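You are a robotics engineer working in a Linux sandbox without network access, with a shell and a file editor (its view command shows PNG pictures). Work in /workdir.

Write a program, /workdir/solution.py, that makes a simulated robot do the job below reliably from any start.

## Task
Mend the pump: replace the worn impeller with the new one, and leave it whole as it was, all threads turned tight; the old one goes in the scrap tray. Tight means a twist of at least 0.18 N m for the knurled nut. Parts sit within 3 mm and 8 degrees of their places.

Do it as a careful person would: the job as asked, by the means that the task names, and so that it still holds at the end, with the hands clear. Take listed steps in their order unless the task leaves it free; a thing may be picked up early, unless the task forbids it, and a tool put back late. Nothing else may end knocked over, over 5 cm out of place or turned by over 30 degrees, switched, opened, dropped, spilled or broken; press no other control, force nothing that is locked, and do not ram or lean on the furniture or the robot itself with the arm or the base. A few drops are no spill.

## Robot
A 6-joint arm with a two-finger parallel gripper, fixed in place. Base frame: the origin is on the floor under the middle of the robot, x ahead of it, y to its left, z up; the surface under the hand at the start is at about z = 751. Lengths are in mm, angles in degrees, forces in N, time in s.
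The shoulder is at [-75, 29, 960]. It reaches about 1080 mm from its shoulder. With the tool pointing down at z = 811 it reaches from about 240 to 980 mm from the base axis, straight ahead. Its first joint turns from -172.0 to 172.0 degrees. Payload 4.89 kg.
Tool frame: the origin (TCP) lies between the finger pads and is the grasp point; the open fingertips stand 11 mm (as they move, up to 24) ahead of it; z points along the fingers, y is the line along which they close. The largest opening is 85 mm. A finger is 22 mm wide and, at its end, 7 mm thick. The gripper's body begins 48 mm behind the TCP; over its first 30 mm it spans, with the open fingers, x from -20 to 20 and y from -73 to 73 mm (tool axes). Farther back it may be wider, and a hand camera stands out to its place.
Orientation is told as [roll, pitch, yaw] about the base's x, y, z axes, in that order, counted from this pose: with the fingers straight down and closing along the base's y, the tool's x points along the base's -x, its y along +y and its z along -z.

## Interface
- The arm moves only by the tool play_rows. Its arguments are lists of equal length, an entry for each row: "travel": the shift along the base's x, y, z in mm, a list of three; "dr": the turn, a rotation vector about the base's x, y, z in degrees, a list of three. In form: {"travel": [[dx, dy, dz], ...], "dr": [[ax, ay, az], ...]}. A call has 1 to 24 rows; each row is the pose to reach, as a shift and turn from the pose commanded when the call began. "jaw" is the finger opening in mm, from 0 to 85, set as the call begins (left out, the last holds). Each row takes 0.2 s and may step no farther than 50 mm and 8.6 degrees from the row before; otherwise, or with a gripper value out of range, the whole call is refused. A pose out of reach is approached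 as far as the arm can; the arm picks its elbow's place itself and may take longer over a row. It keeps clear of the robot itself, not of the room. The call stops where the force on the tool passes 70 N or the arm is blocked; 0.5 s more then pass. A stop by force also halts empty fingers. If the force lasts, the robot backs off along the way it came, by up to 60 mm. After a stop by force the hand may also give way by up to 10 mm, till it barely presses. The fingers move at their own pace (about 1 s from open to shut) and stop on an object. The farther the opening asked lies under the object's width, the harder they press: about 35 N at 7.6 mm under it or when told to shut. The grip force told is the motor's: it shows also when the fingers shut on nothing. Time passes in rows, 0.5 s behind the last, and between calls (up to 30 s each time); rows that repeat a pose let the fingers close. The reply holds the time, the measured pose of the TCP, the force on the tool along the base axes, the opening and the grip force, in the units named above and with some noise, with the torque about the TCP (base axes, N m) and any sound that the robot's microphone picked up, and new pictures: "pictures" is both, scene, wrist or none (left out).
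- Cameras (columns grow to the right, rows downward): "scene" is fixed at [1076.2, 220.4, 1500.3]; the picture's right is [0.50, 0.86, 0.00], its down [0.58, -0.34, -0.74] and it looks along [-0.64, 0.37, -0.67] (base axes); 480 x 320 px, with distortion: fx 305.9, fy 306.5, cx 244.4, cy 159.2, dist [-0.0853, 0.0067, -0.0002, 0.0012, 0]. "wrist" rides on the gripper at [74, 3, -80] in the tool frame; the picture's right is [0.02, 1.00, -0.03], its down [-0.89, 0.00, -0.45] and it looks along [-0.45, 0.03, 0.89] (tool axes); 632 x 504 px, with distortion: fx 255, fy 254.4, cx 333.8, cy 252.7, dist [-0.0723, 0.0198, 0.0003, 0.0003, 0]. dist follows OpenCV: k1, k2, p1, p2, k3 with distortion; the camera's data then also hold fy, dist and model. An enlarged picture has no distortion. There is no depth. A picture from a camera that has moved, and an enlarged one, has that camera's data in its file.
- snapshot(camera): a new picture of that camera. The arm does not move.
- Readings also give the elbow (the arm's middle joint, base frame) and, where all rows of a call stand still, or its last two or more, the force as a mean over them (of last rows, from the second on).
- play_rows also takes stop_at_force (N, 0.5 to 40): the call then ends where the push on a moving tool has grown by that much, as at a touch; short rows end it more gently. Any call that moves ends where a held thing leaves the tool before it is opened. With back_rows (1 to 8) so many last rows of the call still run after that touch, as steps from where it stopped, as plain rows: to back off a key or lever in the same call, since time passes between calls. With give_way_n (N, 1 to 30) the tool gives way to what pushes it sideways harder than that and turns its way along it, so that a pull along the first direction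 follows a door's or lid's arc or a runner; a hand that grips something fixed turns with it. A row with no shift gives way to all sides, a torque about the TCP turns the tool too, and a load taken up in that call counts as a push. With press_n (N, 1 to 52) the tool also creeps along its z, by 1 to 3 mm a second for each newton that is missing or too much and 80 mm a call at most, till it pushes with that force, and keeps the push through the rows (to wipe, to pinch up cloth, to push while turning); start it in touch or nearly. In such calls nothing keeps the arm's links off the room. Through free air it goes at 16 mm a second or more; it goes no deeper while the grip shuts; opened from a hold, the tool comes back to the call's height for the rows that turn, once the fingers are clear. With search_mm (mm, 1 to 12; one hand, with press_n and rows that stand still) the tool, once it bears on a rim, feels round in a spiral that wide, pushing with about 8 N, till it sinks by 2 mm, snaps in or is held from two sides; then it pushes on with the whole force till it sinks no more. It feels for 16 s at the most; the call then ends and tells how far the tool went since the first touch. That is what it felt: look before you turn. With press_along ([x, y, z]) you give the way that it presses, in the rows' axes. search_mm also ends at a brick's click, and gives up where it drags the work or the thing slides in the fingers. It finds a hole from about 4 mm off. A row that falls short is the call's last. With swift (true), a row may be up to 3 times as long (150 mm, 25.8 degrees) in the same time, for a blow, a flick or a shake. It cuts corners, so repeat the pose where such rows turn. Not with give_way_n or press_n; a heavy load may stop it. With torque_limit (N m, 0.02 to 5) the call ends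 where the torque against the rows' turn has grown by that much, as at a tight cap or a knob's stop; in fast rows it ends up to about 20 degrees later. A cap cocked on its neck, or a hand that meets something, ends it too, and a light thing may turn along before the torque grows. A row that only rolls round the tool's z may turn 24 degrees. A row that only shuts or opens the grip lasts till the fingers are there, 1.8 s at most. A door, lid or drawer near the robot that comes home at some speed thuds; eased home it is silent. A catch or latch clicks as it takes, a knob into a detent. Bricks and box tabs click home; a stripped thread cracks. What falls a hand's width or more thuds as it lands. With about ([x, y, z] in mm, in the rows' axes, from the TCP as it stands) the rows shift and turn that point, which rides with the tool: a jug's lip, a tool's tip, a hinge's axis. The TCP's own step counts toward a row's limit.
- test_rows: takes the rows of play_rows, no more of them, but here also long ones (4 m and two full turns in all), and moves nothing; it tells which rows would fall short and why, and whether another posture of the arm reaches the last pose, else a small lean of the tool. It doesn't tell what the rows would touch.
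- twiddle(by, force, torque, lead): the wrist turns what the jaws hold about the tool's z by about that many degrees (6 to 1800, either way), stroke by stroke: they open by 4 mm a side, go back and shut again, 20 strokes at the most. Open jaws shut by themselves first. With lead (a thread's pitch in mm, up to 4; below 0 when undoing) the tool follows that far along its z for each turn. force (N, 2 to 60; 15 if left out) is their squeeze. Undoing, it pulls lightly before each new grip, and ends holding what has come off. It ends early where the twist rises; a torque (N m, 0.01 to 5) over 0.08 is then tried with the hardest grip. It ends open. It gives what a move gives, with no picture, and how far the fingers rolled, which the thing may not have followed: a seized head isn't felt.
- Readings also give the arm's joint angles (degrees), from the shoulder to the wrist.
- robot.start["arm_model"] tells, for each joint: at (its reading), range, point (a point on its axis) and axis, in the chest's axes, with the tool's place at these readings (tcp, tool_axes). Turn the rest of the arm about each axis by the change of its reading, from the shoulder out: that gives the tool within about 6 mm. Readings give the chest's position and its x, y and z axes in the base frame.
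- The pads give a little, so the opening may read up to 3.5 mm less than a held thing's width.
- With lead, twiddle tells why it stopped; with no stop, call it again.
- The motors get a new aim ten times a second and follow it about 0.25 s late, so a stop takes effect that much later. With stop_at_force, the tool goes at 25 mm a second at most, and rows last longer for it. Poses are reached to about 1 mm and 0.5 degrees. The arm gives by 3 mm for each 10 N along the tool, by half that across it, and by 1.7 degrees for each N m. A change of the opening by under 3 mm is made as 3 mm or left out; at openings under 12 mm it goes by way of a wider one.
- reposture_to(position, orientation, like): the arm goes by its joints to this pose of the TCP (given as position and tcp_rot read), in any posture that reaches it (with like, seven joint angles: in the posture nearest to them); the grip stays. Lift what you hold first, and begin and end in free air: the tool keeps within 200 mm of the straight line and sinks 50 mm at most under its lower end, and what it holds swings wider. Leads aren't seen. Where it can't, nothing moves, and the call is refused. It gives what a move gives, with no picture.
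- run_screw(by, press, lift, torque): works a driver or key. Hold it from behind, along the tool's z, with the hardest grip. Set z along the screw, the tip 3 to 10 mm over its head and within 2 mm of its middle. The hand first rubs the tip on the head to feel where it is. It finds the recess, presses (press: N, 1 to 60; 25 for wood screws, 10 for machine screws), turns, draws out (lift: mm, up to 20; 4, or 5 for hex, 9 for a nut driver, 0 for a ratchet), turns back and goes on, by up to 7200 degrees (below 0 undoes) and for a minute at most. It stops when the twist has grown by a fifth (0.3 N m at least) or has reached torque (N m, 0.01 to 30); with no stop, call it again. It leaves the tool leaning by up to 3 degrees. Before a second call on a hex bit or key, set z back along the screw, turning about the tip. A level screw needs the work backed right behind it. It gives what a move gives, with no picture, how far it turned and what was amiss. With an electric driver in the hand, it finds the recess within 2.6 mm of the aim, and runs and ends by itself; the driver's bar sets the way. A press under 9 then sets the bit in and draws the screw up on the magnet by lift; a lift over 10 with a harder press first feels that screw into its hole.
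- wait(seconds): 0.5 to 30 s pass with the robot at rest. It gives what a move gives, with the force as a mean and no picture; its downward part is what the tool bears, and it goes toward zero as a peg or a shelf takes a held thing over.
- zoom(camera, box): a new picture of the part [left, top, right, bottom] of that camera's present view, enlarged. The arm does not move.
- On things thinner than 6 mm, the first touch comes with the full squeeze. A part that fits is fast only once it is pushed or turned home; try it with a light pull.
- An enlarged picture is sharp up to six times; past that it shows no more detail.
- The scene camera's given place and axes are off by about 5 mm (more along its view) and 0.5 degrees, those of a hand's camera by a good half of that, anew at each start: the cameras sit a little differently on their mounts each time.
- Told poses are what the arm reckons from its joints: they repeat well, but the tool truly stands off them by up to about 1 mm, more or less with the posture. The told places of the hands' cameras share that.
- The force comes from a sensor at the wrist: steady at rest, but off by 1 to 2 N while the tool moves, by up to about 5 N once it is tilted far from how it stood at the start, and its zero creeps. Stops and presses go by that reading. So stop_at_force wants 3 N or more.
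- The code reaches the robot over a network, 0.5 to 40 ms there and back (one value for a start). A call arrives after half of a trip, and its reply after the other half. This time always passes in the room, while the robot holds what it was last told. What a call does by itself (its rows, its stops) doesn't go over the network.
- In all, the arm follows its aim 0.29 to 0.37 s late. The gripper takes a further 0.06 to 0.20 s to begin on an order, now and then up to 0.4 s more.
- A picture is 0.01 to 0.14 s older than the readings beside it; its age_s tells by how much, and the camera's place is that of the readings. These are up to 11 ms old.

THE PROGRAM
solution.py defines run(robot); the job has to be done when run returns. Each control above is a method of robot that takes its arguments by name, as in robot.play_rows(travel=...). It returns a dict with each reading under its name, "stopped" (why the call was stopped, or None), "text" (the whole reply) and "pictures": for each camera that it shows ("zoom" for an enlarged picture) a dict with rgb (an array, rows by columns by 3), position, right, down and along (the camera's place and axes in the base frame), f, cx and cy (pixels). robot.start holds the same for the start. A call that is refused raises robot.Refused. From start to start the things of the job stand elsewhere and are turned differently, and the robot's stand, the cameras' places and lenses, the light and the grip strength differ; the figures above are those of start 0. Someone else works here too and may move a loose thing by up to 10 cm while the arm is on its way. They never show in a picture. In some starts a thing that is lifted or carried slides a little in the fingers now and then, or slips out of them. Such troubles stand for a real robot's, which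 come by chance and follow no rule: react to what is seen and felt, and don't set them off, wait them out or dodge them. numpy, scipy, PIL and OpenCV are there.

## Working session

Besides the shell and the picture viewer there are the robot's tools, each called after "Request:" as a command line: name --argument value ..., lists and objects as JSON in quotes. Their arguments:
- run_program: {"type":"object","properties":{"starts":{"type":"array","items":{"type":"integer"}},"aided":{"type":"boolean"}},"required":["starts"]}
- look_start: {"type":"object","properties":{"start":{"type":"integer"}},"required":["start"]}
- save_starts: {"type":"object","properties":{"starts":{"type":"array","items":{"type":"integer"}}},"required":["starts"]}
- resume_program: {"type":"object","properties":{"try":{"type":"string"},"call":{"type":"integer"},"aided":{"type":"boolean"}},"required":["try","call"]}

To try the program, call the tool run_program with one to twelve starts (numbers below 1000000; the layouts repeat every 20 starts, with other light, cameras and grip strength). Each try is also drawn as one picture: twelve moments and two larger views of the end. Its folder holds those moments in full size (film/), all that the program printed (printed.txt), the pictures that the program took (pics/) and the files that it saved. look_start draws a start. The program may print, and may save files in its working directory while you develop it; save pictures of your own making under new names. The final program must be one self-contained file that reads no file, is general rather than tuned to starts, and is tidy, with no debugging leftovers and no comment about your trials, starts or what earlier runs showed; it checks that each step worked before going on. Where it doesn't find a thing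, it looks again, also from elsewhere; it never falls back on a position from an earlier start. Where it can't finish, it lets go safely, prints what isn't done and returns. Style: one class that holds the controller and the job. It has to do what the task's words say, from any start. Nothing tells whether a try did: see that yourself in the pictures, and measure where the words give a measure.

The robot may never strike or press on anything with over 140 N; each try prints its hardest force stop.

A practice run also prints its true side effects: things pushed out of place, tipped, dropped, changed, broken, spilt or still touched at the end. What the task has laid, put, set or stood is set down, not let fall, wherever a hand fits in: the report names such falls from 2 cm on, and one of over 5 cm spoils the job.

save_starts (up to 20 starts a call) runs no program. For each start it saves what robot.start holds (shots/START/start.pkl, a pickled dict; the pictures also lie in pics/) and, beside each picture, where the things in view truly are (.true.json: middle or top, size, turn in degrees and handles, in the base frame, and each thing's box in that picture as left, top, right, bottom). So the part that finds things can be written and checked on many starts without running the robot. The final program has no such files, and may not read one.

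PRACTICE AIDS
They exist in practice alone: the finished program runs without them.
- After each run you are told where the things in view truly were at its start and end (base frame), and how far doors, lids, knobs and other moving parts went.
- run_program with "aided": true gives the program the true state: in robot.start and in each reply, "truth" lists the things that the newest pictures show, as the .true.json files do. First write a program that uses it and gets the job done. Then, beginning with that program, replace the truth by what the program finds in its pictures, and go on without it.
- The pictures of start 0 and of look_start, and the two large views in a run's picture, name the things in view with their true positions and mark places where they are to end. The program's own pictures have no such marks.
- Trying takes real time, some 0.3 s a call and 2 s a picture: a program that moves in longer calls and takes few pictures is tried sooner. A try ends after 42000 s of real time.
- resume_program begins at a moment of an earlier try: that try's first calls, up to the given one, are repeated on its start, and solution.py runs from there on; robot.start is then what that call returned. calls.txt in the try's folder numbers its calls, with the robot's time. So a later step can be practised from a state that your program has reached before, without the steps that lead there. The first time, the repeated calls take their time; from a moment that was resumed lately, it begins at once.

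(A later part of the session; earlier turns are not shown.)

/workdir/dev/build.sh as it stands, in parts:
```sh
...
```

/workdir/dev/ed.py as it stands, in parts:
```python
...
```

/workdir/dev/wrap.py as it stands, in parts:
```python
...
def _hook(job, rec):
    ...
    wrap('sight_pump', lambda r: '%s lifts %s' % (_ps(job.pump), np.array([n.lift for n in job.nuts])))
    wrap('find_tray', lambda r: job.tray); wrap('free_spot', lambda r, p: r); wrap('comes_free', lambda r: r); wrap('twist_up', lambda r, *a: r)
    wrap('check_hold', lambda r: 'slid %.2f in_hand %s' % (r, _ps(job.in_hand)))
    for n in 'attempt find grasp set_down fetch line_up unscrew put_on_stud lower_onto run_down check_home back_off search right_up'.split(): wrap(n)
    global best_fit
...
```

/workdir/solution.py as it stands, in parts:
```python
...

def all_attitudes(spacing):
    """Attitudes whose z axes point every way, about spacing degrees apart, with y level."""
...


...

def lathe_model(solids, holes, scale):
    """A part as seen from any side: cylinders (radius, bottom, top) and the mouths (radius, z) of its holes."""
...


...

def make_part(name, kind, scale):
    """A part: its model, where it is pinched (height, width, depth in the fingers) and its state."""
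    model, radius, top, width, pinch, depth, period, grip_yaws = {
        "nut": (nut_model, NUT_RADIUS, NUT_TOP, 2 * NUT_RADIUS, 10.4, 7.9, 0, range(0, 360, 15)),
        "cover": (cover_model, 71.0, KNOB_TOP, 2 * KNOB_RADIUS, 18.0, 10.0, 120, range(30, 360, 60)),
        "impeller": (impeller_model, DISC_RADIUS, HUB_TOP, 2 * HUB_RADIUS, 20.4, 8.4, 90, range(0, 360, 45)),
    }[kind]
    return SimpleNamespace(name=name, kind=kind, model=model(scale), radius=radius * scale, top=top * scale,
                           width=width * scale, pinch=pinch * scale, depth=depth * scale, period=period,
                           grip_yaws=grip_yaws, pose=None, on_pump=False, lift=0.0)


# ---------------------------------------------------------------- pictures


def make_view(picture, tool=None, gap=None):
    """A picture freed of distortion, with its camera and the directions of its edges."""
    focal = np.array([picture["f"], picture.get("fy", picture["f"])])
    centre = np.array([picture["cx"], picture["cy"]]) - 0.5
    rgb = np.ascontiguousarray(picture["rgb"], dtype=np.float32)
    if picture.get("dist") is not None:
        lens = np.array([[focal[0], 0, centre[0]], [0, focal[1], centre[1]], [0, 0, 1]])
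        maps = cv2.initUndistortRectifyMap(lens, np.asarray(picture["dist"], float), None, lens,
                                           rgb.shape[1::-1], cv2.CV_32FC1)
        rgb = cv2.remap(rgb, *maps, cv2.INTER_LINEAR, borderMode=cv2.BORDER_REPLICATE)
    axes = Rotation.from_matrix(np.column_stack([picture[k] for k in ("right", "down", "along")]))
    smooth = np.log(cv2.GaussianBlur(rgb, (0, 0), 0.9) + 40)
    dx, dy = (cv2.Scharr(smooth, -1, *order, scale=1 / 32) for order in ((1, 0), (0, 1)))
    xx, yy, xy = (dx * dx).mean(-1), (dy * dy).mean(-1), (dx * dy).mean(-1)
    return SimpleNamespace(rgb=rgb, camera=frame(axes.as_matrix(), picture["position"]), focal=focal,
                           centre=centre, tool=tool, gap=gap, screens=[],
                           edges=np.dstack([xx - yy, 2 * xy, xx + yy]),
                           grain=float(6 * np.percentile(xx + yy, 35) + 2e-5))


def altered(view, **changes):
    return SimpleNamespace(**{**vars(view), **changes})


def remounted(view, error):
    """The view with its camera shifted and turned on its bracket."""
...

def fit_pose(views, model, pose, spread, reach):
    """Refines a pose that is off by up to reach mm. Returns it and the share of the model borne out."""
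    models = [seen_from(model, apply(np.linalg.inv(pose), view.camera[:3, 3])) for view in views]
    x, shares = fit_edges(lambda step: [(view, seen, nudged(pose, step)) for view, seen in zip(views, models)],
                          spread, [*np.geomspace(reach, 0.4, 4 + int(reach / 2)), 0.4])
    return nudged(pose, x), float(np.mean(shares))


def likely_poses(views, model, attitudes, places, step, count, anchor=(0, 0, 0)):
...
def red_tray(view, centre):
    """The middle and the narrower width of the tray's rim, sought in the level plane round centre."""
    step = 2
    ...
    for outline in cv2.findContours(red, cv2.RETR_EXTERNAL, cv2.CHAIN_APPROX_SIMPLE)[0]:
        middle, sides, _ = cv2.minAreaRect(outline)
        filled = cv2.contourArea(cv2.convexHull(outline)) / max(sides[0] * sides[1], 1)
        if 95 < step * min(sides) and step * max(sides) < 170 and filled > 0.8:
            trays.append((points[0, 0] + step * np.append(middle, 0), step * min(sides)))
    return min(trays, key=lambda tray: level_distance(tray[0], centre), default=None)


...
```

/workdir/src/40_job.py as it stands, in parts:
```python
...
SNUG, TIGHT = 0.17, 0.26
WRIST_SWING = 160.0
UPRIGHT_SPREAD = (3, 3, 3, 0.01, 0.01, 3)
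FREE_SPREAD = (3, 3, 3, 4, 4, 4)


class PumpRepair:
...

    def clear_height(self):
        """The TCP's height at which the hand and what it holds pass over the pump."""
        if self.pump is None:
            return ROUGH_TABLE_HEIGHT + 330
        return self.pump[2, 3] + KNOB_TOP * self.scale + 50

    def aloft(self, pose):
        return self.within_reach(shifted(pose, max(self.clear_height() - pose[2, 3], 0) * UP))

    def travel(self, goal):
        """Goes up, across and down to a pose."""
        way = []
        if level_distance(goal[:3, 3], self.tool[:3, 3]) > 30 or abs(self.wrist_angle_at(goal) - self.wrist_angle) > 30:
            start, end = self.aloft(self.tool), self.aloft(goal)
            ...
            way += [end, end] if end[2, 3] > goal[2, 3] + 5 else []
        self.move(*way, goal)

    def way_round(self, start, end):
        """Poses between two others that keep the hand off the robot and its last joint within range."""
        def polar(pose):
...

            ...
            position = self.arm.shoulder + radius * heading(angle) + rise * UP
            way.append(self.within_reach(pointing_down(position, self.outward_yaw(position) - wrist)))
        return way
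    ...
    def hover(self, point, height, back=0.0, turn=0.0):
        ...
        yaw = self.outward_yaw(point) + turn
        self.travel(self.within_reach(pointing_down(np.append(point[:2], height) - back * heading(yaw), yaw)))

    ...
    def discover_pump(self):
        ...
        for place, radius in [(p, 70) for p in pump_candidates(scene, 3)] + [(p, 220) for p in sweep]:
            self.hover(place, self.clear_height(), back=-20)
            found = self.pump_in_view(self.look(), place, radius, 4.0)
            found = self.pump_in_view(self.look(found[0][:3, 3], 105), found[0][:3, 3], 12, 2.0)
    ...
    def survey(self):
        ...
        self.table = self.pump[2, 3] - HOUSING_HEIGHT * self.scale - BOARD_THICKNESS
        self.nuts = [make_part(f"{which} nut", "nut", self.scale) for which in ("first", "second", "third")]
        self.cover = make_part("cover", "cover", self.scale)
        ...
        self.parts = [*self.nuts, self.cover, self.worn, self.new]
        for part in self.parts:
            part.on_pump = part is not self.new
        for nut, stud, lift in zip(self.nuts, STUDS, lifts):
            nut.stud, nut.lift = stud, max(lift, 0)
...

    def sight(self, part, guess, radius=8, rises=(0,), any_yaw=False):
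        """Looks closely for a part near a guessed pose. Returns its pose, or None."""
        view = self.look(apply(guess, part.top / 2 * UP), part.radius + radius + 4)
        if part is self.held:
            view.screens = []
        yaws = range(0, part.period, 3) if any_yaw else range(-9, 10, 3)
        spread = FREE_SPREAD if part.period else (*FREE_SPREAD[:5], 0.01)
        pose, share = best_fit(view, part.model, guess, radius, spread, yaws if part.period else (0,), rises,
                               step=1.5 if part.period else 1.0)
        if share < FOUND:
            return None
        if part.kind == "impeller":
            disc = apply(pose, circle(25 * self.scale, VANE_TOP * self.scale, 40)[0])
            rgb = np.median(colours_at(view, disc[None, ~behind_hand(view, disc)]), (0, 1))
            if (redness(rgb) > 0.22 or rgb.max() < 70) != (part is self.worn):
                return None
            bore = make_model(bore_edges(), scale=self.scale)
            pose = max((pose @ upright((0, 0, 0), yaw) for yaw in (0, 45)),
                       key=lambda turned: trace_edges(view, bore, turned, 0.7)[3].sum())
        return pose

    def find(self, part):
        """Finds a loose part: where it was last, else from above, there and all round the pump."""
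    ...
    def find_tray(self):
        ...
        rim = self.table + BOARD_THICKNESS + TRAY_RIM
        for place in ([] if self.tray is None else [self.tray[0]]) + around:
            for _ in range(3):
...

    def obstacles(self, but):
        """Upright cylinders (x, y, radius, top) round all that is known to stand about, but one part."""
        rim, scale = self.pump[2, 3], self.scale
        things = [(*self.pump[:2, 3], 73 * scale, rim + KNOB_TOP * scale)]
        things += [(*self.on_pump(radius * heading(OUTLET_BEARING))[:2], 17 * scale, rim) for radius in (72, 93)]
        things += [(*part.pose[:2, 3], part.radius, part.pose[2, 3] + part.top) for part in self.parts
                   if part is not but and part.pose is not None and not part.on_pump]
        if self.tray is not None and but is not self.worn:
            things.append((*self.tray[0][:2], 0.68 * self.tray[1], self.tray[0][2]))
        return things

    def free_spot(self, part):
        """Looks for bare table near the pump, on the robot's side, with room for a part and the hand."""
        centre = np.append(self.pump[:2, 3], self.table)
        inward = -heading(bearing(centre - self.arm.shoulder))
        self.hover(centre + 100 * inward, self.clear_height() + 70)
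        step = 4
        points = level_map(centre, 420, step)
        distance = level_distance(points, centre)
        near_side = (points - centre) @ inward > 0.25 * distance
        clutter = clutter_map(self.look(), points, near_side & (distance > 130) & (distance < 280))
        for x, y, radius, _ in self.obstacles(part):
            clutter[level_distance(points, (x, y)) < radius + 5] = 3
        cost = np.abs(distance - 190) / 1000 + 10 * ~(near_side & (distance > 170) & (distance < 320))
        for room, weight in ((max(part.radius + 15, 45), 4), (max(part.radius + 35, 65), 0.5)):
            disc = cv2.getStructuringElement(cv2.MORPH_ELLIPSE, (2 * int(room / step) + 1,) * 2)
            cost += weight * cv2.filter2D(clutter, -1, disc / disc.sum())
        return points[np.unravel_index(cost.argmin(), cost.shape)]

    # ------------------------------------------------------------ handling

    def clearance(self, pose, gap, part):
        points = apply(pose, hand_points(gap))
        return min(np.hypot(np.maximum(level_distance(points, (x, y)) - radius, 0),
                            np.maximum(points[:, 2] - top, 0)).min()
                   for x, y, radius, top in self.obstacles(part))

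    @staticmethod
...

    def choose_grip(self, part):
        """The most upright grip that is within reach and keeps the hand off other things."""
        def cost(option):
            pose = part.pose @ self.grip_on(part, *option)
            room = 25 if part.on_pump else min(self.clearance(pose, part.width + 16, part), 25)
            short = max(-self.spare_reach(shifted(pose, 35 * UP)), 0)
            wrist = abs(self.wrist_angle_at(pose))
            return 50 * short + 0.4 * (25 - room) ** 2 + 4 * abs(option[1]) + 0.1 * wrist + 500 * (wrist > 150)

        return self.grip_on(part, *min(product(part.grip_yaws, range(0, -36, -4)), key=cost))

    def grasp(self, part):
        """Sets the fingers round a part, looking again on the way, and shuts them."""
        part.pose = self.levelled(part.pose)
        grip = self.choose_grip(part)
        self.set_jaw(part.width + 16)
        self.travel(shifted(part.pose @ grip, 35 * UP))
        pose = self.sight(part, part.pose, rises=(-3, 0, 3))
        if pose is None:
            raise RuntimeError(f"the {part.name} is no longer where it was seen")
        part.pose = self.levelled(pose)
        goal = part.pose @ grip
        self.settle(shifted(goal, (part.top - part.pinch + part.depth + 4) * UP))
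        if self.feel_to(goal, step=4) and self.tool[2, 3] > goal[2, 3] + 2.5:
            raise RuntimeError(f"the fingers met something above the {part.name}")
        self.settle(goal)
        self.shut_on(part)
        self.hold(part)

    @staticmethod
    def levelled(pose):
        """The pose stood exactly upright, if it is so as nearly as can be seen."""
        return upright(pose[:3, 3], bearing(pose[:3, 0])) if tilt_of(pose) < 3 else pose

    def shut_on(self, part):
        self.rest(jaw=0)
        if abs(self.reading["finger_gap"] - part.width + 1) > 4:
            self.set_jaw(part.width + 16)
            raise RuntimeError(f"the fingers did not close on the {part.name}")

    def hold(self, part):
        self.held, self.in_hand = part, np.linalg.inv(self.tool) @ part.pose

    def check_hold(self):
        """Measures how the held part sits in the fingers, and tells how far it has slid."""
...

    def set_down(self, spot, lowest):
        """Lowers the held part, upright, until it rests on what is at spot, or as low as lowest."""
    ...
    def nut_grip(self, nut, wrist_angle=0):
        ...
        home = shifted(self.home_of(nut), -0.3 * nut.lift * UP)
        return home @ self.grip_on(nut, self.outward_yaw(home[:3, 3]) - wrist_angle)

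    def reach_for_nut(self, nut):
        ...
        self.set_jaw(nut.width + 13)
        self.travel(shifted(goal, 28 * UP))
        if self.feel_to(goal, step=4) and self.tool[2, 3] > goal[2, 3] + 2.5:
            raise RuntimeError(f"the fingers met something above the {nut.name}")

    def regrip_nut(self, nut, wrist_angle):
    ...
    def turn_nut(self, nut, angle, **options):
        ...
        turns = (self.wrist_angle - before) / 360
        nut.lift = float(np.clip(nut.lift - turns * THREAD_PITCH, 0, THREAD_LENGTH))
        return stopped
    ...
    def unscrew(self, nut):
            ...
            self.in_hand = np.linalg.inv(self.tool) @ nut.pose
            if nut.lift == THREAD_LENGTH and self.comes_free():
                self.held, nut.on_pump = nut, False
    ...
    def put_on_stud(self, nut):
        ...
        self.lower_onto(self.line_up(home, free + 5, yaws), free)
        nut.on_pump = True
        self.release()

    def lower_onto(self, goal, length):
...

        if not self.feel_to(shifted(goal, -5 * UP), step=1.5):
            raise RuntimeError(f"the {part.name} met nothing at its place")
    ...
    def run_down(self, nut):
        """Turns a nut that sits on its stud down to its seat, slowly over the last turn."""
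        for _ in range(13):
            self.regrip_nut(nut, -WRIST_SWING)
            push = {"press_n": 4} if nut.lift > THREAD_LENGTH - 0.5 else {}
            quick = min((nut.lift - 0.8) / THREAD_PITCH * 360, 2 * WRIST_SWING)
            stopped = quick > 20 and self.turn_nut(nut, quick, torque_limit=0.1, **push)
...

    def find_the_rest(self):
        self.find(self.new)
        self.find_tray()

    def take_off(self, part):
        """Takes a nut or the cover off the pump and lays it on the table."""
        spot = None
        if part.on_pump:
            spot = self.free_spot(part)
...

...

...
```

```bash
cd /workdir && cp -r src dev/src_v2 && cat > /tmp/e.py <<'EOF'
exec(open('/workdir/dev/ed.py').read())
# ---------------- geometry
func(G,'nudged','''
def backed(tool, distance):
    return shifted(tool, -distance * tool[:3, 2])


def nudged(pose, step):
    """The pose shifted by step[:3] and turned about its own origin by step[3:6]."""
    return frame(rotation(step[3:6]) @ pose[:3, :3], pose[:3, 3] + step[:3])
''')
func(G,'pointing_down','''
def pointing_down(position, yaw, lean=0.0):
    """A pose of the tool; a positive lean, about the line along which it closes, raises the camera."""
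    return frame(rotation(yaw * UP) @ FINGERS_DOWN @ rotation((0, lean, 0)), position)
''')
func(G,'level_distance','''
def levelled(pose, within):
    """The pose stood exactly upright, if it is nearly so."""
    return upright(pose[:3, 3], bearing(pose[:3, 0])) if tilt_of(pose) < within else pose


def level_distance(a, b):
    return np.linalg.norm(np.asarray(a)[..., :2] - np.asarray(b)[..., :2], axis=-1)
''')
func(G,'all_attitudes','''
def all_attitudes(spacing, steepest):
    """Attitudes whose z axes tilt every way, about spacing degrees apart, with y level."""
    return [rotation(azimuth * UP) @ rotation((0, tilt, 0)) for tilt in range(0, steepest + 1, spacing)
            for azimuth in np.linspace(0, 360, int(360 / spacing * np.sin(np.radians(tilt))) + 1, endpoint=False)]
''')
# ---------------- models
func(M,'lathe_model','''
def lathe_model(solids, holes, scale, details=()):
    """A part as seen from any side: cylinders (radius, bottom, top) and the mouths (radius, z) of its holes."""
    rims = [(radius, z) for radius, *ends in solids for z in ends] + holes
    curves = [circle(radius, z, int(10 + 26 * radius / solids[0][0])) for radius, z in rims]
    return make_model([*curves, *details], [(0, 0, *solid) for solid in solids], scale, flanked=True)


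def nut_outline(scale):
    ridges = [line(foot, foot + 8.6 * UP, 2) for foot in circle(12.6, 6.5, 30)[0]]
    return lathe_model([(12.6, 5.5, NUT_TOP), (7.1, 0, 5.5)], [(3.05, 0), (3.05, NUT_TOP)], scale, ridges)


def impeller_outline(scale):
    return lathe_model([(DISC_RADIUS, 0, 2.6), (HUB_RADIUS, 2.6, HUB_TOP - 0.7)], [(4.6, 0), (4.6, HUB_TOP)], scale)


def cover_outline(scale):
    return lathe_model([(HOUSING_RADIUS, 0, PLATE), (KNOB_RADIUS, PLATE, KNOB_TOP)], [], scale)
''')
func(M,'make_part','''
def make_part(name, kind, scale):
    """A part: its models, where it is pinched (width, height, depth in the fingers) and its state."""
    model, outline, period, grip_yaws, steepest = {
        "nut": (nut_model, nut_outline, 0, range(0, 360, 15), 180),
        "cover": (cover_model, cover_outline, 120, range(30, 360, 60), 45),
        "impeller": (impeller_model, impeller_outline, 90, range(0, 360, 45), 180)}[kind]
    radius, top, width, pinch, depth = scale * np.array({
        "nut": (NUT_RADIUS, NUT_TOP, 2 * NUT_RADIUS, 10.4, 7.9),
        "cover": (71.0, KNOB_TOP, 2 * KNOB_RADIUS, 18.0, 10.0),
        "impeller": (DISC_RADIUS, HUB_TOP, 2 * HUB_RADIUS, 20.4, 8.4)}[kind])
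    return SimpleNamespace(name=name, kind=kind, model=model(scale), outline=outline(scale), period=period,
                           grip_yaws=grip_yaws, steepest=steepest, radius=radius, top=top, width=width,
                           pinch=pinch, depth=depth, pose=None, on_pump=True, astray=False, lift=0.0,
                           failed_grips=[])


def middle_of(part, pose):
    return apply(pose, part.top / 2 * UP)


def heights_of(part, pose):
    """The heights of the part's lowest and highest points at a pose."""
    heights = apply(pose, np.vstack([part.model.points, part.outline.points]))[:, 2]
    return heights.min(), heights.max()


def above(level, tool, gap):
    """The tool's pose, raised as far as is needed to keep its fingertips above a level."""
    tips = list(product((-11, 11), (-gap / 2 - 15, gap / 2 + 15), [fingertip(gap)]))
    return shifted(tool, max(level - apply(tool, tips)[:, 2].min(), 0) * UP)


def grip_on(part, pose, yaw, lean=0.0, roll=0.0):
    """The tool's pose when it pinches a part; yaw, lean and roll count in the part's frame."""
    turned = frame(rotation(yaw * UP) @ rotation((roll, 0, 0)), part.pinch * UP) @ pointing_down((0, 0, 0), 0, lean)
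    grip = backed(turned, fingertip(part.width) - part.depth)
    if part.kind != "nut":
        grip = above(part.pinch - part.depth, grip, part.width)
    return above(heights_of(part, pose)[0] + 2, pose @ grip, part.width)
''')
# ---------------- vision
func(V,'fit_pose','''
def fit_pose(views, model, pose, spread, reach):
    """Refines a pose that is off by up to reach mm. Returns it and the share of the model borne out."""
    models = [seen_from(model, apply(np.linalg.inv(pose), view.camera[:3, 3])) for view in views]
    x, shares = fit_edges(lambda step: [(view, seen, nudged(pose, step)) for view, seen in zip(views, models)],
                          spread, [*np.geomspace(reach, 0.4, 4 + int(reach / 2)), 0.4])
    return nudged(pose, x), float(np.mean(sorted(shares)[-3:]))
''')
sub(V,'''    """The middle and the narrower width of the tray's rim, sought in the level plane round centre."""''','''    """The tray's rim (its middle, narrower width and corners), sought in the level plane round centre."""''')
sub(V,'''        middle, sides, _ = cv2.minAreaRect(outline)
''','''        middle, sides, _ = box = cv2.minAreaRect(outline)
''')
sub(V,'''            trays.append((points[0, 0] + step * np.append(middle, 0), step * min(sides)))
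    return min(trays, key=lambda tray: level_distance(tray[0], centre), default=None)''','''            middle, *corners = (points[0, 0] + step * np.append(xy, 0) for xy in (middle, *cv2.boxPoints(box)))
            trays.append(SimpleNamespace(middle=middle, width=step * min(sides), corners=corners))
    return min(trays, key=lambda tray: level_distance(tray.middle, centre), default=None)''')
# ---------------- job
sub(J,'''WRIST_SWING = 160.0
''','''WRIST_SWING = 160.0
SHOULDER_SWING = 107.0  # beyond it the arm may meet the robot's body
LEANS = range(-32, 57, 4)
LOOKOUT = 330.0         # the hand's height over the table while it searches
''')
method('play','''
    def within_swing(self, pose):
        """The pose, swung round towards the robot's front and drawn in as far as is needed."""
        yaw = self.outward_yaw(pose[:3, 3])
        back = np.clip(yaw, -SHOULDER_SWING, SHOULDER_SWING) - yaw
        return self.within_reach(upright(self.arm.shoulder, back) @ shifted(pose, -self.arm.shoulder))

    def play(self, shifts, turns, **options):
        """Plays rows and tells whether a touch or twist that was asked for stopped them."""
        self.reading = self.robot.play_rows(travel=np.asarray(shifts, float).tolist(),
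                                            dr=np.asarray(turns, float).tolist(), **options)
        self.still = not (np.any(shifts) or np.any(turns) or options)
        stopped = self.reading["stopped"] or ""
        if self.held:
            self.held.pose = self.tool @ self.in_hand
            if self.reading["finger_gap"] < 0.4 * self.held.width or "left the tool" in stopped:
                part, self.held = self.held, None
                part.astray = not part.on_pump
                raise RuntimeError(f"the {part.name} slipped out of the fingers")
        if stopped and not options.keys() & {"stop_at_force", "torque_limit", "press_n"}:
            raise RuntimeError(f"the arm was stopped ({stopped})")
        return bool(stopped)
''')
method('clear_height','''
    def clear_height(self):
        """The TCP's height at which the hand and what it holds pass over the pump and what lies on it."""
        tops = [heights_of(part, part.pose)[1] for part in self.parts
                if part.astray and part.pose is not None and part is not self.held]
        hang = self.held.radius if self.held and self.held.astray else 0
        return max([self.pump[2, 3] + KNOB_TOP * self.scale, *tops]) + 50 + hang
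''')
method('aloft','''
    def aloft(self, pose):
        height = self.table + LOOKOUT if self.pump is None else self.clear_height()
        return self.within_swing(shifted(pose, max(height - pose[2, 3], 0) * UP))
''')
sub(J,'''        self.move(*way, goal)
''','''        self.move(*way, goal)
        if np.linalg.norm(self.tool[:3, 3] - goal[:3, 3]) > 15:
            raise RuntimeError("the arm does not get there")
''')
sub(J,'self.travel(self.within_reach(pointing_down(np.append(point[:2], height)','self.travel(self.within_swing(pointing_down(np.append(point[:2], height)')
sub(J,'self.hover(place, self.clear_height(), back=-20)\n            found','self.hover(place, self.table + LOOKOUT, back=-20)\n            found')
sub(J,'''        for part in self.parts:
            part.on_pump = part is not self.new
''','''        self.new.on_pump, self.new.astray = False, True
''')
method('sight','''
    def sight(self, part, guess, radius=8, rises=(0,), any_yaw=False):
        """Looks closely for a part near a guessed pose. Returns its pose, or None."""
        view = self.look(middle_of(part, guess), part.radius + radius + 4)
        if part is self.held:
            view.screens = []
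        from_top = unit(view.camera[:3, 3] - guess[:3, 3]) @ guess[:3, 2] > 0.4
        yaws = range(0, part.period, 3) if any_yaw and part.period else range(-9, 10, 3)
        pose, share = best_fit(view, part.model if from_top else part.outline, guess, radius, FREE_SPREAD,
                               yaws if from_top and part.period else (0,), rises, step=1.5 if part.period else 1.0)
        if share < (FOUND if from_top else 0.8 * FOUND):
            return None
        if part.kind == "impeller":
            disc = apply(pose, circle(25 * self.scale, VANE_TOP * self.scale * from_top, 40)[0])
            rgb = np.median(colours_at(view, disc[None, ~behind_hand(view, disc)]), (0, 1))
            if (redness(rgb) > 0.22 or rgb.max() < 70) != (part is self.worn):
                return None
            bore = make_model(bore_edges(), scale=self.scale)
            pose = max((pose @ upright((0, 0, 0), yaw) for yaw in (0, 45 * from_top)),
                       key=lambda turned: trace_edges(view, bore, turned, 0.7)[3].sum())
        return pose
''')
method('find','''
    def search(self, part):
        """Finds a part however it lies, looking ever farther from where it was last."""
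        centre = self.pump[:3, 3]
        last = centre + 200 * heading(self.outward_yaw(centre) - 60) if part.pose is None else part.pose[:3, 3]
        patches = sorted(disc_grid(np.append(last[:2], self.table + BOARD_THICKNESS), 480, 150),
                         key=lambda patch: level_distance(patch, last))
        patches.insert(0 if level_distance(last, centre) < 130 else 9, self.on_pump(10 * UP))
        self.set_jaw(85)
        for patch in patches:
            if level_distance(patch, self.arm.shoulder) < 330:
                continue
            self.hover(patch, self.table + LOOKOUT, back=-40)
            for middle in self.glimpses(part, patch + part.top / 2 * UP):
                pose = self.identify(part, middle)
                if pose is not None:
                    if part.pose is not None and part.period:
                        turn = bearing(part.pose[:3, 0]) - bearing(pose[:3, 0])
                        pose = pose @ upright((0, 0, 0), turn - wrapped(turn, part.period))
                    part.pose = pose
                    return
        raise RuntimeError(f"the {part.name} is nowhere to be seen")

    def glimpses(self, part, centre):
        """The likeliest places of a part's middle in the level patch round centre."""
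        view, step = self.look(centre, 110 + part.radius), np.sqrt(part.radius) / 2
        places = disc_grid(centre, 110, step)
        for other in self.parts:
            if other is not part and other.kind == part.kind and other.pose is not None:
                apart = np.linalg.norm(project(view, places) - project(view, middle_of(other, other.pose)), axis=1)
                places = places[apart > 0.9 * other.radius * pixels_per_mm(view, other.pose[:3, 3])]
        standing = [rotation(yaw * UP) for yaw in range(0, max(part.period, 1), 5)]
        fits = [fit_pose([view], model, pose, (4, 4, 12, 8, 8, 8), step)
                for model, attitudes in ((part.model, standing), (part.outline, all_attitudes(22, part.steepest)))
                for pose in likely_poses([view], model, attitudes, places, step, 8, part.top / 2 * UP)]
        middles = []
        for pose, share in sorted(fits, key=lambda fit: -fit[1]):
            middle = middle_of(part, pose)
            if share > 0.7 * FOUND and all(level_distance(middle, other) > 15 for other in middles):
                middles.append(middle)
        return middles[:2]

    def identify(self, part, middle):
        """Looks at a place from several sides. Returns the pose of the part if it lies there, else None."""
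        outward, views = self.outward_yaw(middle), []
        aside = 0.5 * (self.table + LOOKOUT + 80 - middle[2])
        for offset in (*aside * heading(outward + np.array([90, 180, -90])), 0):
            self.hover(middle + offset, self.table + LOOKOUT, back=-74)
            views.append(self.look(middle, part.radius + 22))
        step = np.sqrt(part.radius) / 2.4
        places = disc_grid(middle, 3 * step, step, np.arange(-24, 25, 1.3 * step))
        poses = likely_poses(views, part.outline, all_attitudes(15, part.steepest), places, step, 8, part.top / 2 * UP)
        fits = sorted((fit_pose(views, part.outline, pose, (4, 4, 4, 8, 8, 8), step) for pose in poses),
                      key=lambda fit: (bool(part.period) and tilt_of(fit[0]) > 60, -fit[1]))
        for pose, share in fits:
            if share > FOUND and part.period:
                pose = self.sight(part, pose, radius=3, any_yaw=True)
            if share > FOUND and pose is not None:
                return pose
        return None
''')
s=open(J).read()
s=s.replace('self.tray[0]','self.tray.middle').replace('self.tray[1]','self.tray.width').replace('tray[0]','tray.middle')
open(J,'w').write(s)
method('obstacles','''
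    def obstacles(self, but):
        """Upright cylinders (x, y, radius, bottom, top) round all that is known to stand about, but one part."""
        closed = self.cover.on_pump and but is not self.cover
        pump = [(0, 0, 61, -HOUSING_HEIGHT, 24 - HOUSING_HEIGHT),
                (0, 0, HOUSING_RADIUS + 1, -HOUSING_HEIGHT, PLATE if closed else -12),
                *[(*radius * heading(OUTLET_BEARING)[:2], 17, -HOUSING_HEIGHT, 0) for radius in (72, 93)],
                *[(x, y, radius, -12, top) for x, y, _ in STUDS for radius, top in ((11, PLATE), (4, STUD_TOP))],
                *[(0, 0, KNOB_RADIUS, 0, KNOB_TOP)] * closed]
        things = [(*self.on_pump((x, y, 0))[:2], radius * self.scale, *self.pump[2, 3] + np.multiply(ends, self.scale))
                  for x, y, radius, *ends in pump]
        things += [(*middle_of(part, part.pose)[:2], part.radius, *heights_of(part, part.pose)) for part in self.parts
                   if part is not but and part.pose is not None and (part.kind == "nut" or not part.on_pump)]
        if self.tray is not None:
            things += [(x, y, 5, self.table, z) for i in range(4)
                       for x, y, z in line(self.tray.corners[i - 1], self.tray.corners[i], 8)[0]]
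        return np.array(things)
''')
method('free_spot','''
    def free_spot(self, part):
        """Looks for bare table near the pump, on the robot's side, with room for a part and the hand."""
        centre = np.append(self.pump[:2, 3], self.table)
        inward = -heading(bearing(centre - self.arm.shoulder))
        self.hover(centre + 100 * inward, self.clear_height() + 70)
        step = 4
        points = level_map(centre, 420, step)
        distance = level_distance(points, centre)
        near_side = (points - centre) @ inward > 0.25 * distance
        clutter = clutter_map(self.look(), points, near_side & (distance > 130) & (distance < 280))
        for x, y, radius, *_ in self.obstacles(part):
            clutter[level_distance(points, (x, y)) < radius + 5] = 3
        handy = near_side & (distance > 170) & (distance < 320) & (points[..., 0] > self.arm.shoulder[0] - 30)

        def best(radius):
            cost = np.abs(distance - 190) / 1000 + 10 * ~handy
            for room, weight in ((max(radius + 15, 45), 4), (max(radius + 35, 65), 0.5)):
                disc = cv2.getStructuringElement(cv2.MORPH_ELLIPSE, (2 * int(room / step) + 1,) * 2)
                cost += weight * cv2.filter2D(clutter, -1, disc / disc.sum())
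            return points[np.unravel_index(cost.argmin(), cost.shape)]

        if part is not self.cover and self.cover.on_pump and self.worn.on_pump:
            clutter[level_distance(points, best(self.cover.radius)) < self.cover.radius] = 3
        return best(part.radius)
''')
method('clearance','''
    def awkwardness(self, tool, gap, obstacles):
        """How badly a pose of the tool, and the way to it, suit the arm's range and the things around."""
        wrist, axis = self.wrist_at(tool)
        hand = hand_points(gap)
        body = min(apply(tool, hand[hand[:, 2] < -45])[:, 2].min(), wrist[2] - max(self.arm.wrist * axis[2], 0) - 62)
        near = obstacles[level_distance(obstacles, tool[:3, 3]) - obstacles[:, 2] < 200]
        way = [tool, backed(tool, 35), shifted(backed(tool, 35), 60 * UP)]
        points = np.concatenate([apply(pose, hand) for pose in way])[:, None]
        rooms = np.max([level_distance(points, near) - near[:, 2], near[:, 3] - points[..., 2],
                        points[..., 2] - near[:, 4]], 0).min(0)
        crowding = 0.4 * np.clip(25 - rooms.min(initial=25), 0, 21) ** 2 + 100 * np.maximum(4 - rooms, 0).sum()
        low = max(self.table + BOARD_THICKNESS + 3 - body, 0)
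        short = max(-self.spare_reach(tool), -self.spare_reach(way[1]), 0)
        turn = abs(self.wrist_angle_at(tool))
        return crowding + 200 * (low + short) + 0.1 * turn + 1000 * (turn > 150)
''')
method('grip_on','')
method('choose_grip','''
    def choose_grip(self, part):
        """The grip (yaw, lean, roll) that is squarest to a part, of those that the arm has room for."""
        obstacles = self.obstacles(part)
        obstacles = obstacles[(obstacles[:, 4] > heights_of(part, part.pose)[0] + 3) & (not part.on_pump)]
        farthest = 180 if part.kind == "nut" else 92
        options = list(product(part.grip_yaws, range(-farthest, farthest + 1, 4), [0]))
        if part.kind == "nut":
            options += product(part.grip_yaws, [0], (-90, 90))
        best, least = None, np.inf
        for yaw, lean, roll in sorted(options, key=lambda option: abs(option[1]) + abs(option[2])):
            tool = grip_on(part, part.pose, yaw, lean, roll)
            across, _, along = apply(np.linalg.inv(tool) @ part.pose, part.pinch * UP)
            cost = (4 * abs(lean) + 4 * max(LEANS[0] - lean, lean - LEANS[-1], 0) + 10 * abs(roll)
                    + 150 * (max(along + 1 - fingertip(part.width), 0) + max(abs(across) - 9, 0))
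                    + 400 * sum(np.trace(tool[:3, :3].T @ failed) > 2.75 for failed in part.failed_grips))
            if cost < least and tool[2, 2] < -0.5:
                cost += self.awkwardness(tool, part.width + 16, obstacles)
                if cost < least:
                    best, least = (yaw, lean, roll), cost
        if least > 4000:
            raise RuntimeError(f"the {part.name} lies so that the fingers cannot get at it")
        return best
''')
method('grasp','''
    def grasp(self, part):
        """Sets the fingers round a part, looking again on the way, and shuts them."""
        part.pose = levelled(part.pose, 3)
        grip = self.choose_grip(part)
        goal = grip_on(part, part.pose, *grip)
        self.set_jaw(part.width + 16)
        if part.astray:
            part.failed_grips.append(goal[:3, :3])
            self.travel(self.aloft(backed(goal, 35)))
            self.approach(backed(goal, 35), part)
        else:
            self.travel(backed(goal, 35))
        pose = self.sight(part, part.pose, rises=(-3, 0, 3))
        if pose is None:
            part.astray = not part.on_pump
            raise RuntimeError(f"the {part.name} is no longer where it was seen")
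        turn = bearing(part.pose[:3, 0] @ pose[:3, :3])
        part.pose = levelled(pose, 3)
        goal = grip_on(part, part.pose, grip[0] + 45 * round(turn / 45), *grip[1:])
        self.settle(backed(goal, part.top - part.pinch + part.depth + 4))
        self.approach(goal, part)
        self.settle(goal)
        self.shut_on(part)
        part.failed_grips.clear()
        self.hold(part)

    def approach(self, goal, part):
        if self.feel_to(goal, step=4.5) and np.linalg.norm(self.tool[:3, 3] - goal[:3, 3]) > 2.5:
            self.move(backed(self.tool, 20), step=10)
            raise RuntimeError(f"the hand met something on its way to the {part.name}")
''')
method('levelled','')
sub(J,'if abs(self.reading["finger_gap"] - part.width + 1) > 4:','if not 0.5 * part.width < self.reading["finger_gap"] < part.width + 4:')
method('check_hold','''
    def pick_up(self, part):
        """Takes a part that lies loose, on the pump or off it."""
        self.grasp(part)
        bottom = heights_of(part, part.pose)[0]
        if bottom > self.table + 80:
            goal = shifted(self.tool, max(self.on_pump(STUD_TOP * UP)[2] + 6 - bottom, 10) * UP)
        else:
            goal = backed(self.tool, 30)
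        part.on_pump = False
        if self.feel_to(goal, step=2.5 if bottom > self.table + 80 else 5, force=12):
            self.release()
            if level_distance(part.pose[:3, 3], self.home_of(part)[:3, 3]) < 3 and tilt_of(part.pose) < 5:
                part.on_pump, part.astray = True, False
            raise RuntimeError(f"the {part.name} sticks")

    def check_hold(self):
        """Measures how the held part sits in the fingers."""
        part = self.held
        pose = self.sight(part, part.pose, radius=5, rises=range(-10, 5, 2))
        if pose is None:
            part.astray = not part.on_pump
            raise RuntimeError(f"the {part.name} is not to be seen in the fingers")
        part.pose = pose
        self.hold(part)
''')
method('set_down','''
    def resting_pose(self, spot, yaw, lean):
        """The tool's pose, at about this yaw and lean, when the held part or the fingers touch down at a spot."""
        part = self.held
        pose = levelled(pointing_down(spot, yaw, lean) @ self.in_hand, 10)
        pose = shifted(pose, spot - (*middle_of(part, pose)[:2], heights_of(part, pose)[0]))
        return above(spot[2], pose @ np.linalg.inv(self.in_hand), part.width)

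    def set_down(self, spot, lowest):
        """Lowers the held part, as upright as may be, until it rests at spot or, failing that, as low as lowest."""
        part, obstacles = self.held, self.obstacles(self.held)
        lean = min(LEANS, key=lambda lean: tilt_of(pointing_down(spot, 0, lean) @ self.in_hand) + 0.2 * abs(lean))
        yaw = min(range(0, 360, 15),
                  key=lambda yaw: self.awkwardness(self.resting_pose(spot, yaw, lean), part.width + 14, obstacles))
        self.travel(shifted(self.resting_pose(spot, yaw, lean), 50 * UP))
        if not part.astray:
            self.check_hold()
        goal = self.resting_pose(spot, yaw, lean)
        self.settle(shifted(goal, 48 * UP))
        touched = self.feel_to(shifted(goal, 8 * UP), step=5)
        if not (touched or self.feel_to(shifted(goal, (lowest - spot[2] - 12) * UP))):
            raise RuntimeError(f"there is nothing under the {part.name}")
        if self.tool[2, 3] > goal[2, 3] + (14 if part.astray else 4):
            raise RuntimeError(f"something is in the way under the {part.name}")
        self.release()
        self.move(backed(self.tool, 35), step=10)
        pose = self.sight(part, part.pose) if tilt_of(part.pose) < 12 else None
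        part.astray = pose is None or tilt_of(pose) > 12
        if not part.astray:
            part.pose = pose
''')
method('fetch','''
    def retrieve(self, part):
        """Sees to it that a stray part stands upright, clear of the pump; one that lies is turned up in stages."""
        for _ in range(6):
            if self.held is not part:
                self.search(part)
                if tilt_of(part.pose) < 8 and level_distance(part.pose[:3, 3], self.pump[:3, 3]) > 160:
                    part.astray = False
                    return
                self.pick_up(part)
            self.park()
            if not part.astray:
                return
        raise RuntimeError(f"the {part.name} does not come to stand upright")

    def fetch(self, part):
        """Ends with a loose part held squarely; one that is held askew is set down and taken again."""
        for _ in range(3):
            if part.astray:
                self.retrieve(part)
            if self.held is not part:
                self.pick_up(part)
            self.check_hold()
            pinch = apply(self.in_hand, part.pinch * UP)
            if tilt_of(self.in_hand) > 173 and abs(pinch[0]) < 5 and pinch[2] < fingertip(part.width) - 1:
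                return
            self.park()
        raise RuntimeError(f"the {part.name} does not sit squarely in the fingers")
''')
sub(J,'return home @ self.grip_on(nut, self.outward_yaw(home[:3, 3]) - wrist_angle)','return grip_on(nut, home, self.outward_yaw(home[:3, 3]) - wrist_angle)')
sub(J,'''        self.travel(shifted(goal, 28 * UP))
        if self.feel_to(goal, step=4) and self.tool[2, 3] > goal[2, 3] + 2.5:
            raise RuntimeError(f"the fingers met something above the {nut.name}")
''','''        self.travel(backed(goal, 28))
        self.approach(goal, nut)
''')
sub(J,'''        nut.on_pump = True
        self.release()
''','''        nut.on_pump, nut.lift = True, nut.lift + (nut.pose[2, 3] - home[2, 3]) / self.scale
        self.release()
''')
sub(J,'if not self.feel_to(shifted(goal, -5 * UP), step=1.5):','if not self.feel_to(shifted(goal, -10 * UP), step=1.5):')
sub(J,'''        for _ in range(13):
            self.regrip_nut(nut, -WRIST_SWING)
            push = {"press_n": 4} if nut.lift > THREAD_LENGTH - 0.5 else {}
            quick = min((nut.lift - 0.8)''','''        for stroke in range(14):
            self.regrip_nut(nut, -WRIST_SWING)
            push = {} if stroke else {"press_n": 4}
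            quick = min((nut.lift - 1.0)''')
sub(J,'nut.lift = float(np.clip(nut.lift - turns * THREAD_PITCH, 0, THREAD_LENGTH))','nut.lift = float(np.clip(nut.lift - turns * THREAD_PITCH, 0, max(THREAD_LENGTH, nut.lift)))')
sub(J,'if nut.lift == THREAD_LENGTH and','if nut.lift >= THREAD_LENGTH and')
sub(J,'if nut.lift > 1.5:','if nut.lift > 2.2:')
method('find_the_rest','')
sub(J,'("find the new impeller and the tray", self.find_the_rest),','("find the new impeller and the tray", self.find_tray),')
method('take_off','''
    def take_off(self, part):
        """Takes a nut or the cover off the pump and lays it on the table."""
        if part.on_pump:
            spot = self.free_spot(part)
            if part.kind == "nut":
                self.unscrew(part)
            else:
                self.sight_pump()
                self.pick_up(part)
            self.park(spot)
        elif self.held is part:
            self.park()
''')
sub(J,'''            worn.on_pump = self.seat is None
''','''            if self.seat is not None:
                worn.on_pump, worn.astray = False, True
''')
sub(J,'''        self.check_scrap()
''','''        self.find_tray()
        if self.worn.astray or level_distance(self.worn.pose[:3, 3], self.tray.middle) > 0.3 * self.tray.width:
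            raise RuntimeError("the worn impeller is not in the tray")
''')
method('check_scrap','')
sub(J,'''            part.on_pump = False
            raise RuntimeError(f"the {part.name} is not to be seen in its place")''','''            part.on_pump, part.astray = False, True
            raise RuntimeError(f"the {part.name} is not to be seen in its place")''')
sub(J,'''            raise RuntimeError(f"the {part.name} is not home")''','''            part.astray = not part.on_pump
            raise RuntimeError(f"the {part.name} is not home")''')
method('attempt','''
    def attempt(self, words, action, tries=8):
        for _ in range(tries):
            try:
                for part in self.parts:
                    if part.astray:
                        self.retrieve(part)
                action()
                return True
            except (RuntimeError, self.robot.Refused) as trouble:
                print(f"{words}: {trouble}")
                self.back_off()
        return False
''')
W='/workdir/dev/wrap.py'
sub(W,"wrap('check_hold', lambda r: 'slid %.2f in_hand %s' % (r, _ps(job.in_hand)))","wrap('check_hold', lambda r: 'in_hand %s' % _ps(job.in_hand)); wrap('choose_grip', lambda r, p: r); wrap('glimpses', lambda r, p, c: '%s %s' % (c, r))\n    wrap('identify', lambda r, part, *a: '%s %s %s' % (part.name, _ps(r), truth(part, r)))")
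sub(W,"wrap('find_tray', lambda r: job.tray)","wrap('find_tray', lambda r: (job.tray.middle, job.tray.width))")
sub(W,"search right_up","search retrieve pick_up")
EOF
python3 /tmp/e.py && dev/build.sh dev && python3 -m pyflakes solution.py 2>/dev/null | head; grep -n "self.find(" src/40_job.py
```

```text
1608 solution.py
```

```bash
cd /workdir && cat > /tmp/e.py <<'EOF'
exec(open('/workdir/dev/ed.py').read())
sub(M,'''def middle_of(''','''def lost(part, trouble):
    """Notes that a part, unless it is fast on the pump, has to be searched for. Returns the error."""
    part.astray = not part.on_pump
    return RuntimeError(f"the {part.name} {trouble}")


def middle_of(''')
sub(J,'''                part.astray = not part.on_pump
                raise RuntimeError(f"the {part.name} slipped out of the fingers")''','''                raise lost(part, "slipped out of the fingers")''')
sub(J,'''            part.astray = not part.on_pump
            raise RuntimeError(f"the {part.name} is no longer where it was seen")''','''            raise lost(part, "is no longer where it was seen")''')
sub(J,'''            part.astray = not part.on_pump
            raise RuntimeError(f"the {part.name} is not to be seen in the fingers")''','''            raise lost(part, "is not to be seen in the fingers")''')
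sub(J,'''            part.astray = not part.on_pump
            raise RuntimeError(f"the {part.name} is not home")''','''            raise lost(part, "is not home")''')
sub(J,'''            part.on_pump, part.astray = False, True
            raise RuntimeError(f"the {part.name} is not to be seen in its place")''','''            part.on_pump = False
            raise lost(part, "is not to be seen in its place")''')
sub(J,'''            if self.seat is not None:
                worn.on_pump, worn.astray = False, True
            raise RuntimeError("the worn impeller is not to be seen in the pump")''','''            worn.on_pump = self.seat is None
            raise lost(worn, "is not to be seen in the pump")''')
sub(J,'raise RuntimeError(f"the hand met something on its way to the {part.name}")','raise lost(part, "was not reached, for the hand met something")')
sub(J,'raise RuntimeError(f"the fingers did not close on the {part.name}")','raise lost(part, "is not between the fingers")')
sub(J,'''        for other in self.parts:
            if other is not part and other.kind == part.kind and other.pose is not None:
                apart = np.linalg.norm(project(view, places) - project(view, middle_of(other, other.pose)), axis=1)
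                places = places[apart > 0.9 * other.radius * pixels_per_mm(view, other.pose[:3, 3])]
''','''        for twin in self.twins_of(part):
            apart = np.linalg.norm(project(view, places) - project(view, twin), axis=1)
            places = places[apart > 0.9 * part.radius * pixels_per_mm(view, twin)]
''')
sub(J,'''    def glimpses(self''','''    def twins_of(self, part):
        """The middles of the other parts of its kind."""
        return [middle_of(other, other.pose) for other in self.parts
                if other.kind == part.kind and other.pose is not None and not other.astray]

    def glimpses(self''')
sub(J,'''            if share > FOUND and pose is not None:
                return pose
        return None
''','''            if share > FOUND and pose is not None and self.can_lie_at(part, pose):
                return pose
        return None

    def can_lie_at(self, part, pose):
        """Tells that a pose is not inside a twin, the table or the pump."""
        middle, home = middle_of(part, pose), middle_of(part, self.home_of(part))
        sunk = part.period and level_distance(middle, home) < 30 and middle[2] < home[2] - 3
        return not (sunk or middle[2] < self.table
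                    or any(np.linalg.norm(middle - twin) < 12 for twin in self.twins_of(part)))
''')
EOF
python3 /tmp/e.py
cat > dev/inject.py <<'EOF'

_DROPS = 3
def _main(job, rec):
    rng = np.random.default_rng(int(abs(rec.start['position'][0] * 10 + rec.start['pictures']['wrist']['cx'] * 100)))
    pool = [('first nut', 'take'), ('second nut', 'take'), ('third nut', 'take'), ('first nut', 'screw'), ('second nut', 'screw'), ('third nut', 'screw')]
    big = [('cover', 'take'), ('cover', 'put the cover'), ('worn impeller', 'put'), ('new impeller', 'fit')]
    plan = [pool[i] for i in rng.permutation(6)[:_DROPS]] + [big[i] for i in rng.permutation(4)[:2]]
    plan = {k: rng.uniform(0, 1) for k in plan}; state = dict(step='', far=False)
    att = job.attempt
    def attempt(words, *a): state.update(step=words, far=False); return att(words, *a)
    job.attempt = attempt
    real = rec.__getattr__('play_rows')
    def play_rows(**kw):
        p = job.held
        key = p and next((k for k in plan if k[0] == p.name and state['step'].startswith(k[1])), None)
        if key and not p.on_pump and set(kw) == {'travel', 'dr'}:
            T, D = np.array(kw['travel']), np.array(kw['dr']); home = job.home_of(p)[:3, 3]
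            d = level_distance(p.pose[:3, 3] + T, home); inbound = key[1] in ('screw', 'fit', 'put the cover')
            at = max(plan[key] - 0.4, 0.01) * (110 if p.kind == 'nut' else 90)
            hit = np.flatnonzero(d < at + 3 if inbound else d > at)
            if len(hit) and len(T) > 2:
                k = hit[0]; del plan[key]
                if k: real(travel=T[:k].tolist(), dr=D[:k].tolist())
                o = T[k - 1] if k else 0
                rep = real(travel=(T[k:k + 2] - o).tolist(), dr=[[0, 0, 0]] * len(T[k:k + 2]), jaw=float(p.width + 20))
                _log('INJECT', key, round(at)); print('DROP', key, round(at))
                return {**rep, 'stopped': 'the held thing left the tool'}
        return real(**kw)
    rec.play_rows = play_rows
    job.run()
EOF
cat > dev/fake.py <<'EOF'
exec(open('/workdir/dev/lib.py').read())
def fake(run='012_start20',pump=(578.13,615.01,870.4),yaw=-13,s=1.0):
    d=pickle.load(open('/workdir/runs/%s/rec.pkl'%run,'rb')); j=PumpRepair(SimpleNamespace(start=d['start']))
    j.pump=upright(pump,yaw); j.scale=s; j.table=pump[2]-HOUSING_HEIGHT*s-9
    j.nuts=[make_part('n%d'%i,'nut',s) for i in range(3)]; j.cover=make_part('cover','cover',s); j.worn=make_part('w','impeller',s); j.new=make_part('n','impeller',s); j.new.on_pump=False
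    j.parts=[*j.nuts,j.cover,j.worn,j.new]
    for n,st in zip(j.nuts,STUDS): n.stud=st; n.pose=j.home_of(n)
    return j
EOF
cat > /tmp/a.py <<'EOF'
exec(open('/workdir/dev/fake.py').read())
j=fake()
for p,tilts in ((j.nuts[0],(0,42,90,180)),(j.new,(0,85,146,180))):
  p.on_pump=False; p.astray=True
  for r,b,z in ((220,-120,j.table),(78,-90,j.table+9),(78,90,j.table+9),(36,90,j.pump[2,3]+5)):
    if p is j.new and r<200: 
        if b!=-90: continue
        r=110
    out=[]; t0=time.time()
    for tilt in tilts:
      for az in ((0,90,200) if 0<tilt<180 else (0,)):
        q=frame(rotation(az*UP)@rotation((0,tilt,0))); spot=np.append(j.on_pump(r*heading(float(b)))[:2],z)
        p.pose=shifted(q,spot-(*middle_of(p,q)[:2],heights_of(p,q)[0]))
        try:
            g=j.choose_grip(p); T=grip_on(p,p.pose,*g); o=j.obstacles(p); o=o[o[:,4]>z+3]
            out.append('%d:%s t%.0f a%.0f'%(tilt,g[1:],180-tilt_of(T),j.awkwardness(T,p.width+16,o)))
        except RuntimeError: out.append('%d:X'%tilt)
    print(p.name,r,b,' | '.join(out),'%.1fs'%(time.time()-t0))
EOF
python3 /tmp/a.py
```

```text
n0 220 -120 0:(0, 0) t0 a1 | 42:(0, 0) t42 a1 | 42:(0, 0) t42 a2 | 42:(0, 0) t42 a15 | 90:(52, 0) t40 a15 | 90:(52, 0) t38 a14 | 90:(52, 0) t40 a2 | 180:(-132, 0) t48 a2 1.4s
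n0 78 -90 0:(28, 0) t28 a165 | 42:(56, 0) t56 a117 | 42:(76, 0) t36 a186 | 42:(-32, 0) t57 a80 | 90:(0, 90) t45 a357 | 90:(124, 0) t37 a184 | 90:(48, 0) t58 a165 | 180:(-128, 0) t52 a144 5.2s
n0 78 90 0:(52, 0) t52 a3160 | 42:(0, -90) t55 a601 | 42:(-32, 0) t20 a2522 | 42:(40, 0) t47 a489 | 90:(136, 0) t53 a2562 | 90:(-64, 0) t51 a199 | 90:(64, 0) t51 a2803 | 180:X 6.5s
n0 36 90 0:(0, 0) t0 a96 | 42:(40, 0) t55 a141 | 42:(-32, 0) t13 a94 | 42:(-8, 0) t49 a194 | 90:(0, -90) t0 a178 | 90:(72, 0) t23 a166 | 90:(36, 0) t59 a289 | 180:(136, 0) t44 a348 3.3s
n 220 -120 0:(0, 0) t0 a1 | 85:(-28, 0) t57 a2 | 85:(-28, 0) t57 a2 | 85:(36, 0) t49 a2 | 146:(-92, 0) t54 a1775 | 146:(-92, 0) t54 a1776 | 146:(-92, 0) t54 a2790 | 180:X 0.3s
n 110 -90 0:(-24, 0) t24 a13 | 85:(-40, 0) t59 a14 | 85:(-92, 0) t7 a113 | 85:(32, 0) t53 a1 | 146:X | 146:X | 146:(-92, 0) t54 a1019 | 180:X 0.5s
```

```bash
cd /workdir && cat > /tmp/e.py <<'EOF'
exec(open('/workdir/dev/ed.py').read())
sub(J,'''                *[(0, 0, KNOB_RADIUS, 0, KNOB_TOP)] * closed]
''','''                *[(0, 0, KNOB_RADIUS, 0, KNOB_TOP)] * closed]
        leaflet = [(0, 450, 310 - 0.6 * height, -HOUSING_HEIGHT, height - 60) for height in range(0, 250, 50)]
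''')
sub(J,'for x, y, radius, *ends in pump]','for x, y, radius, *ends in pump + leaflet]')
EOF
python3 /tmp/e.py; dev/build.sh dev dev/inject.py
```

```text
1651 solution.py
```

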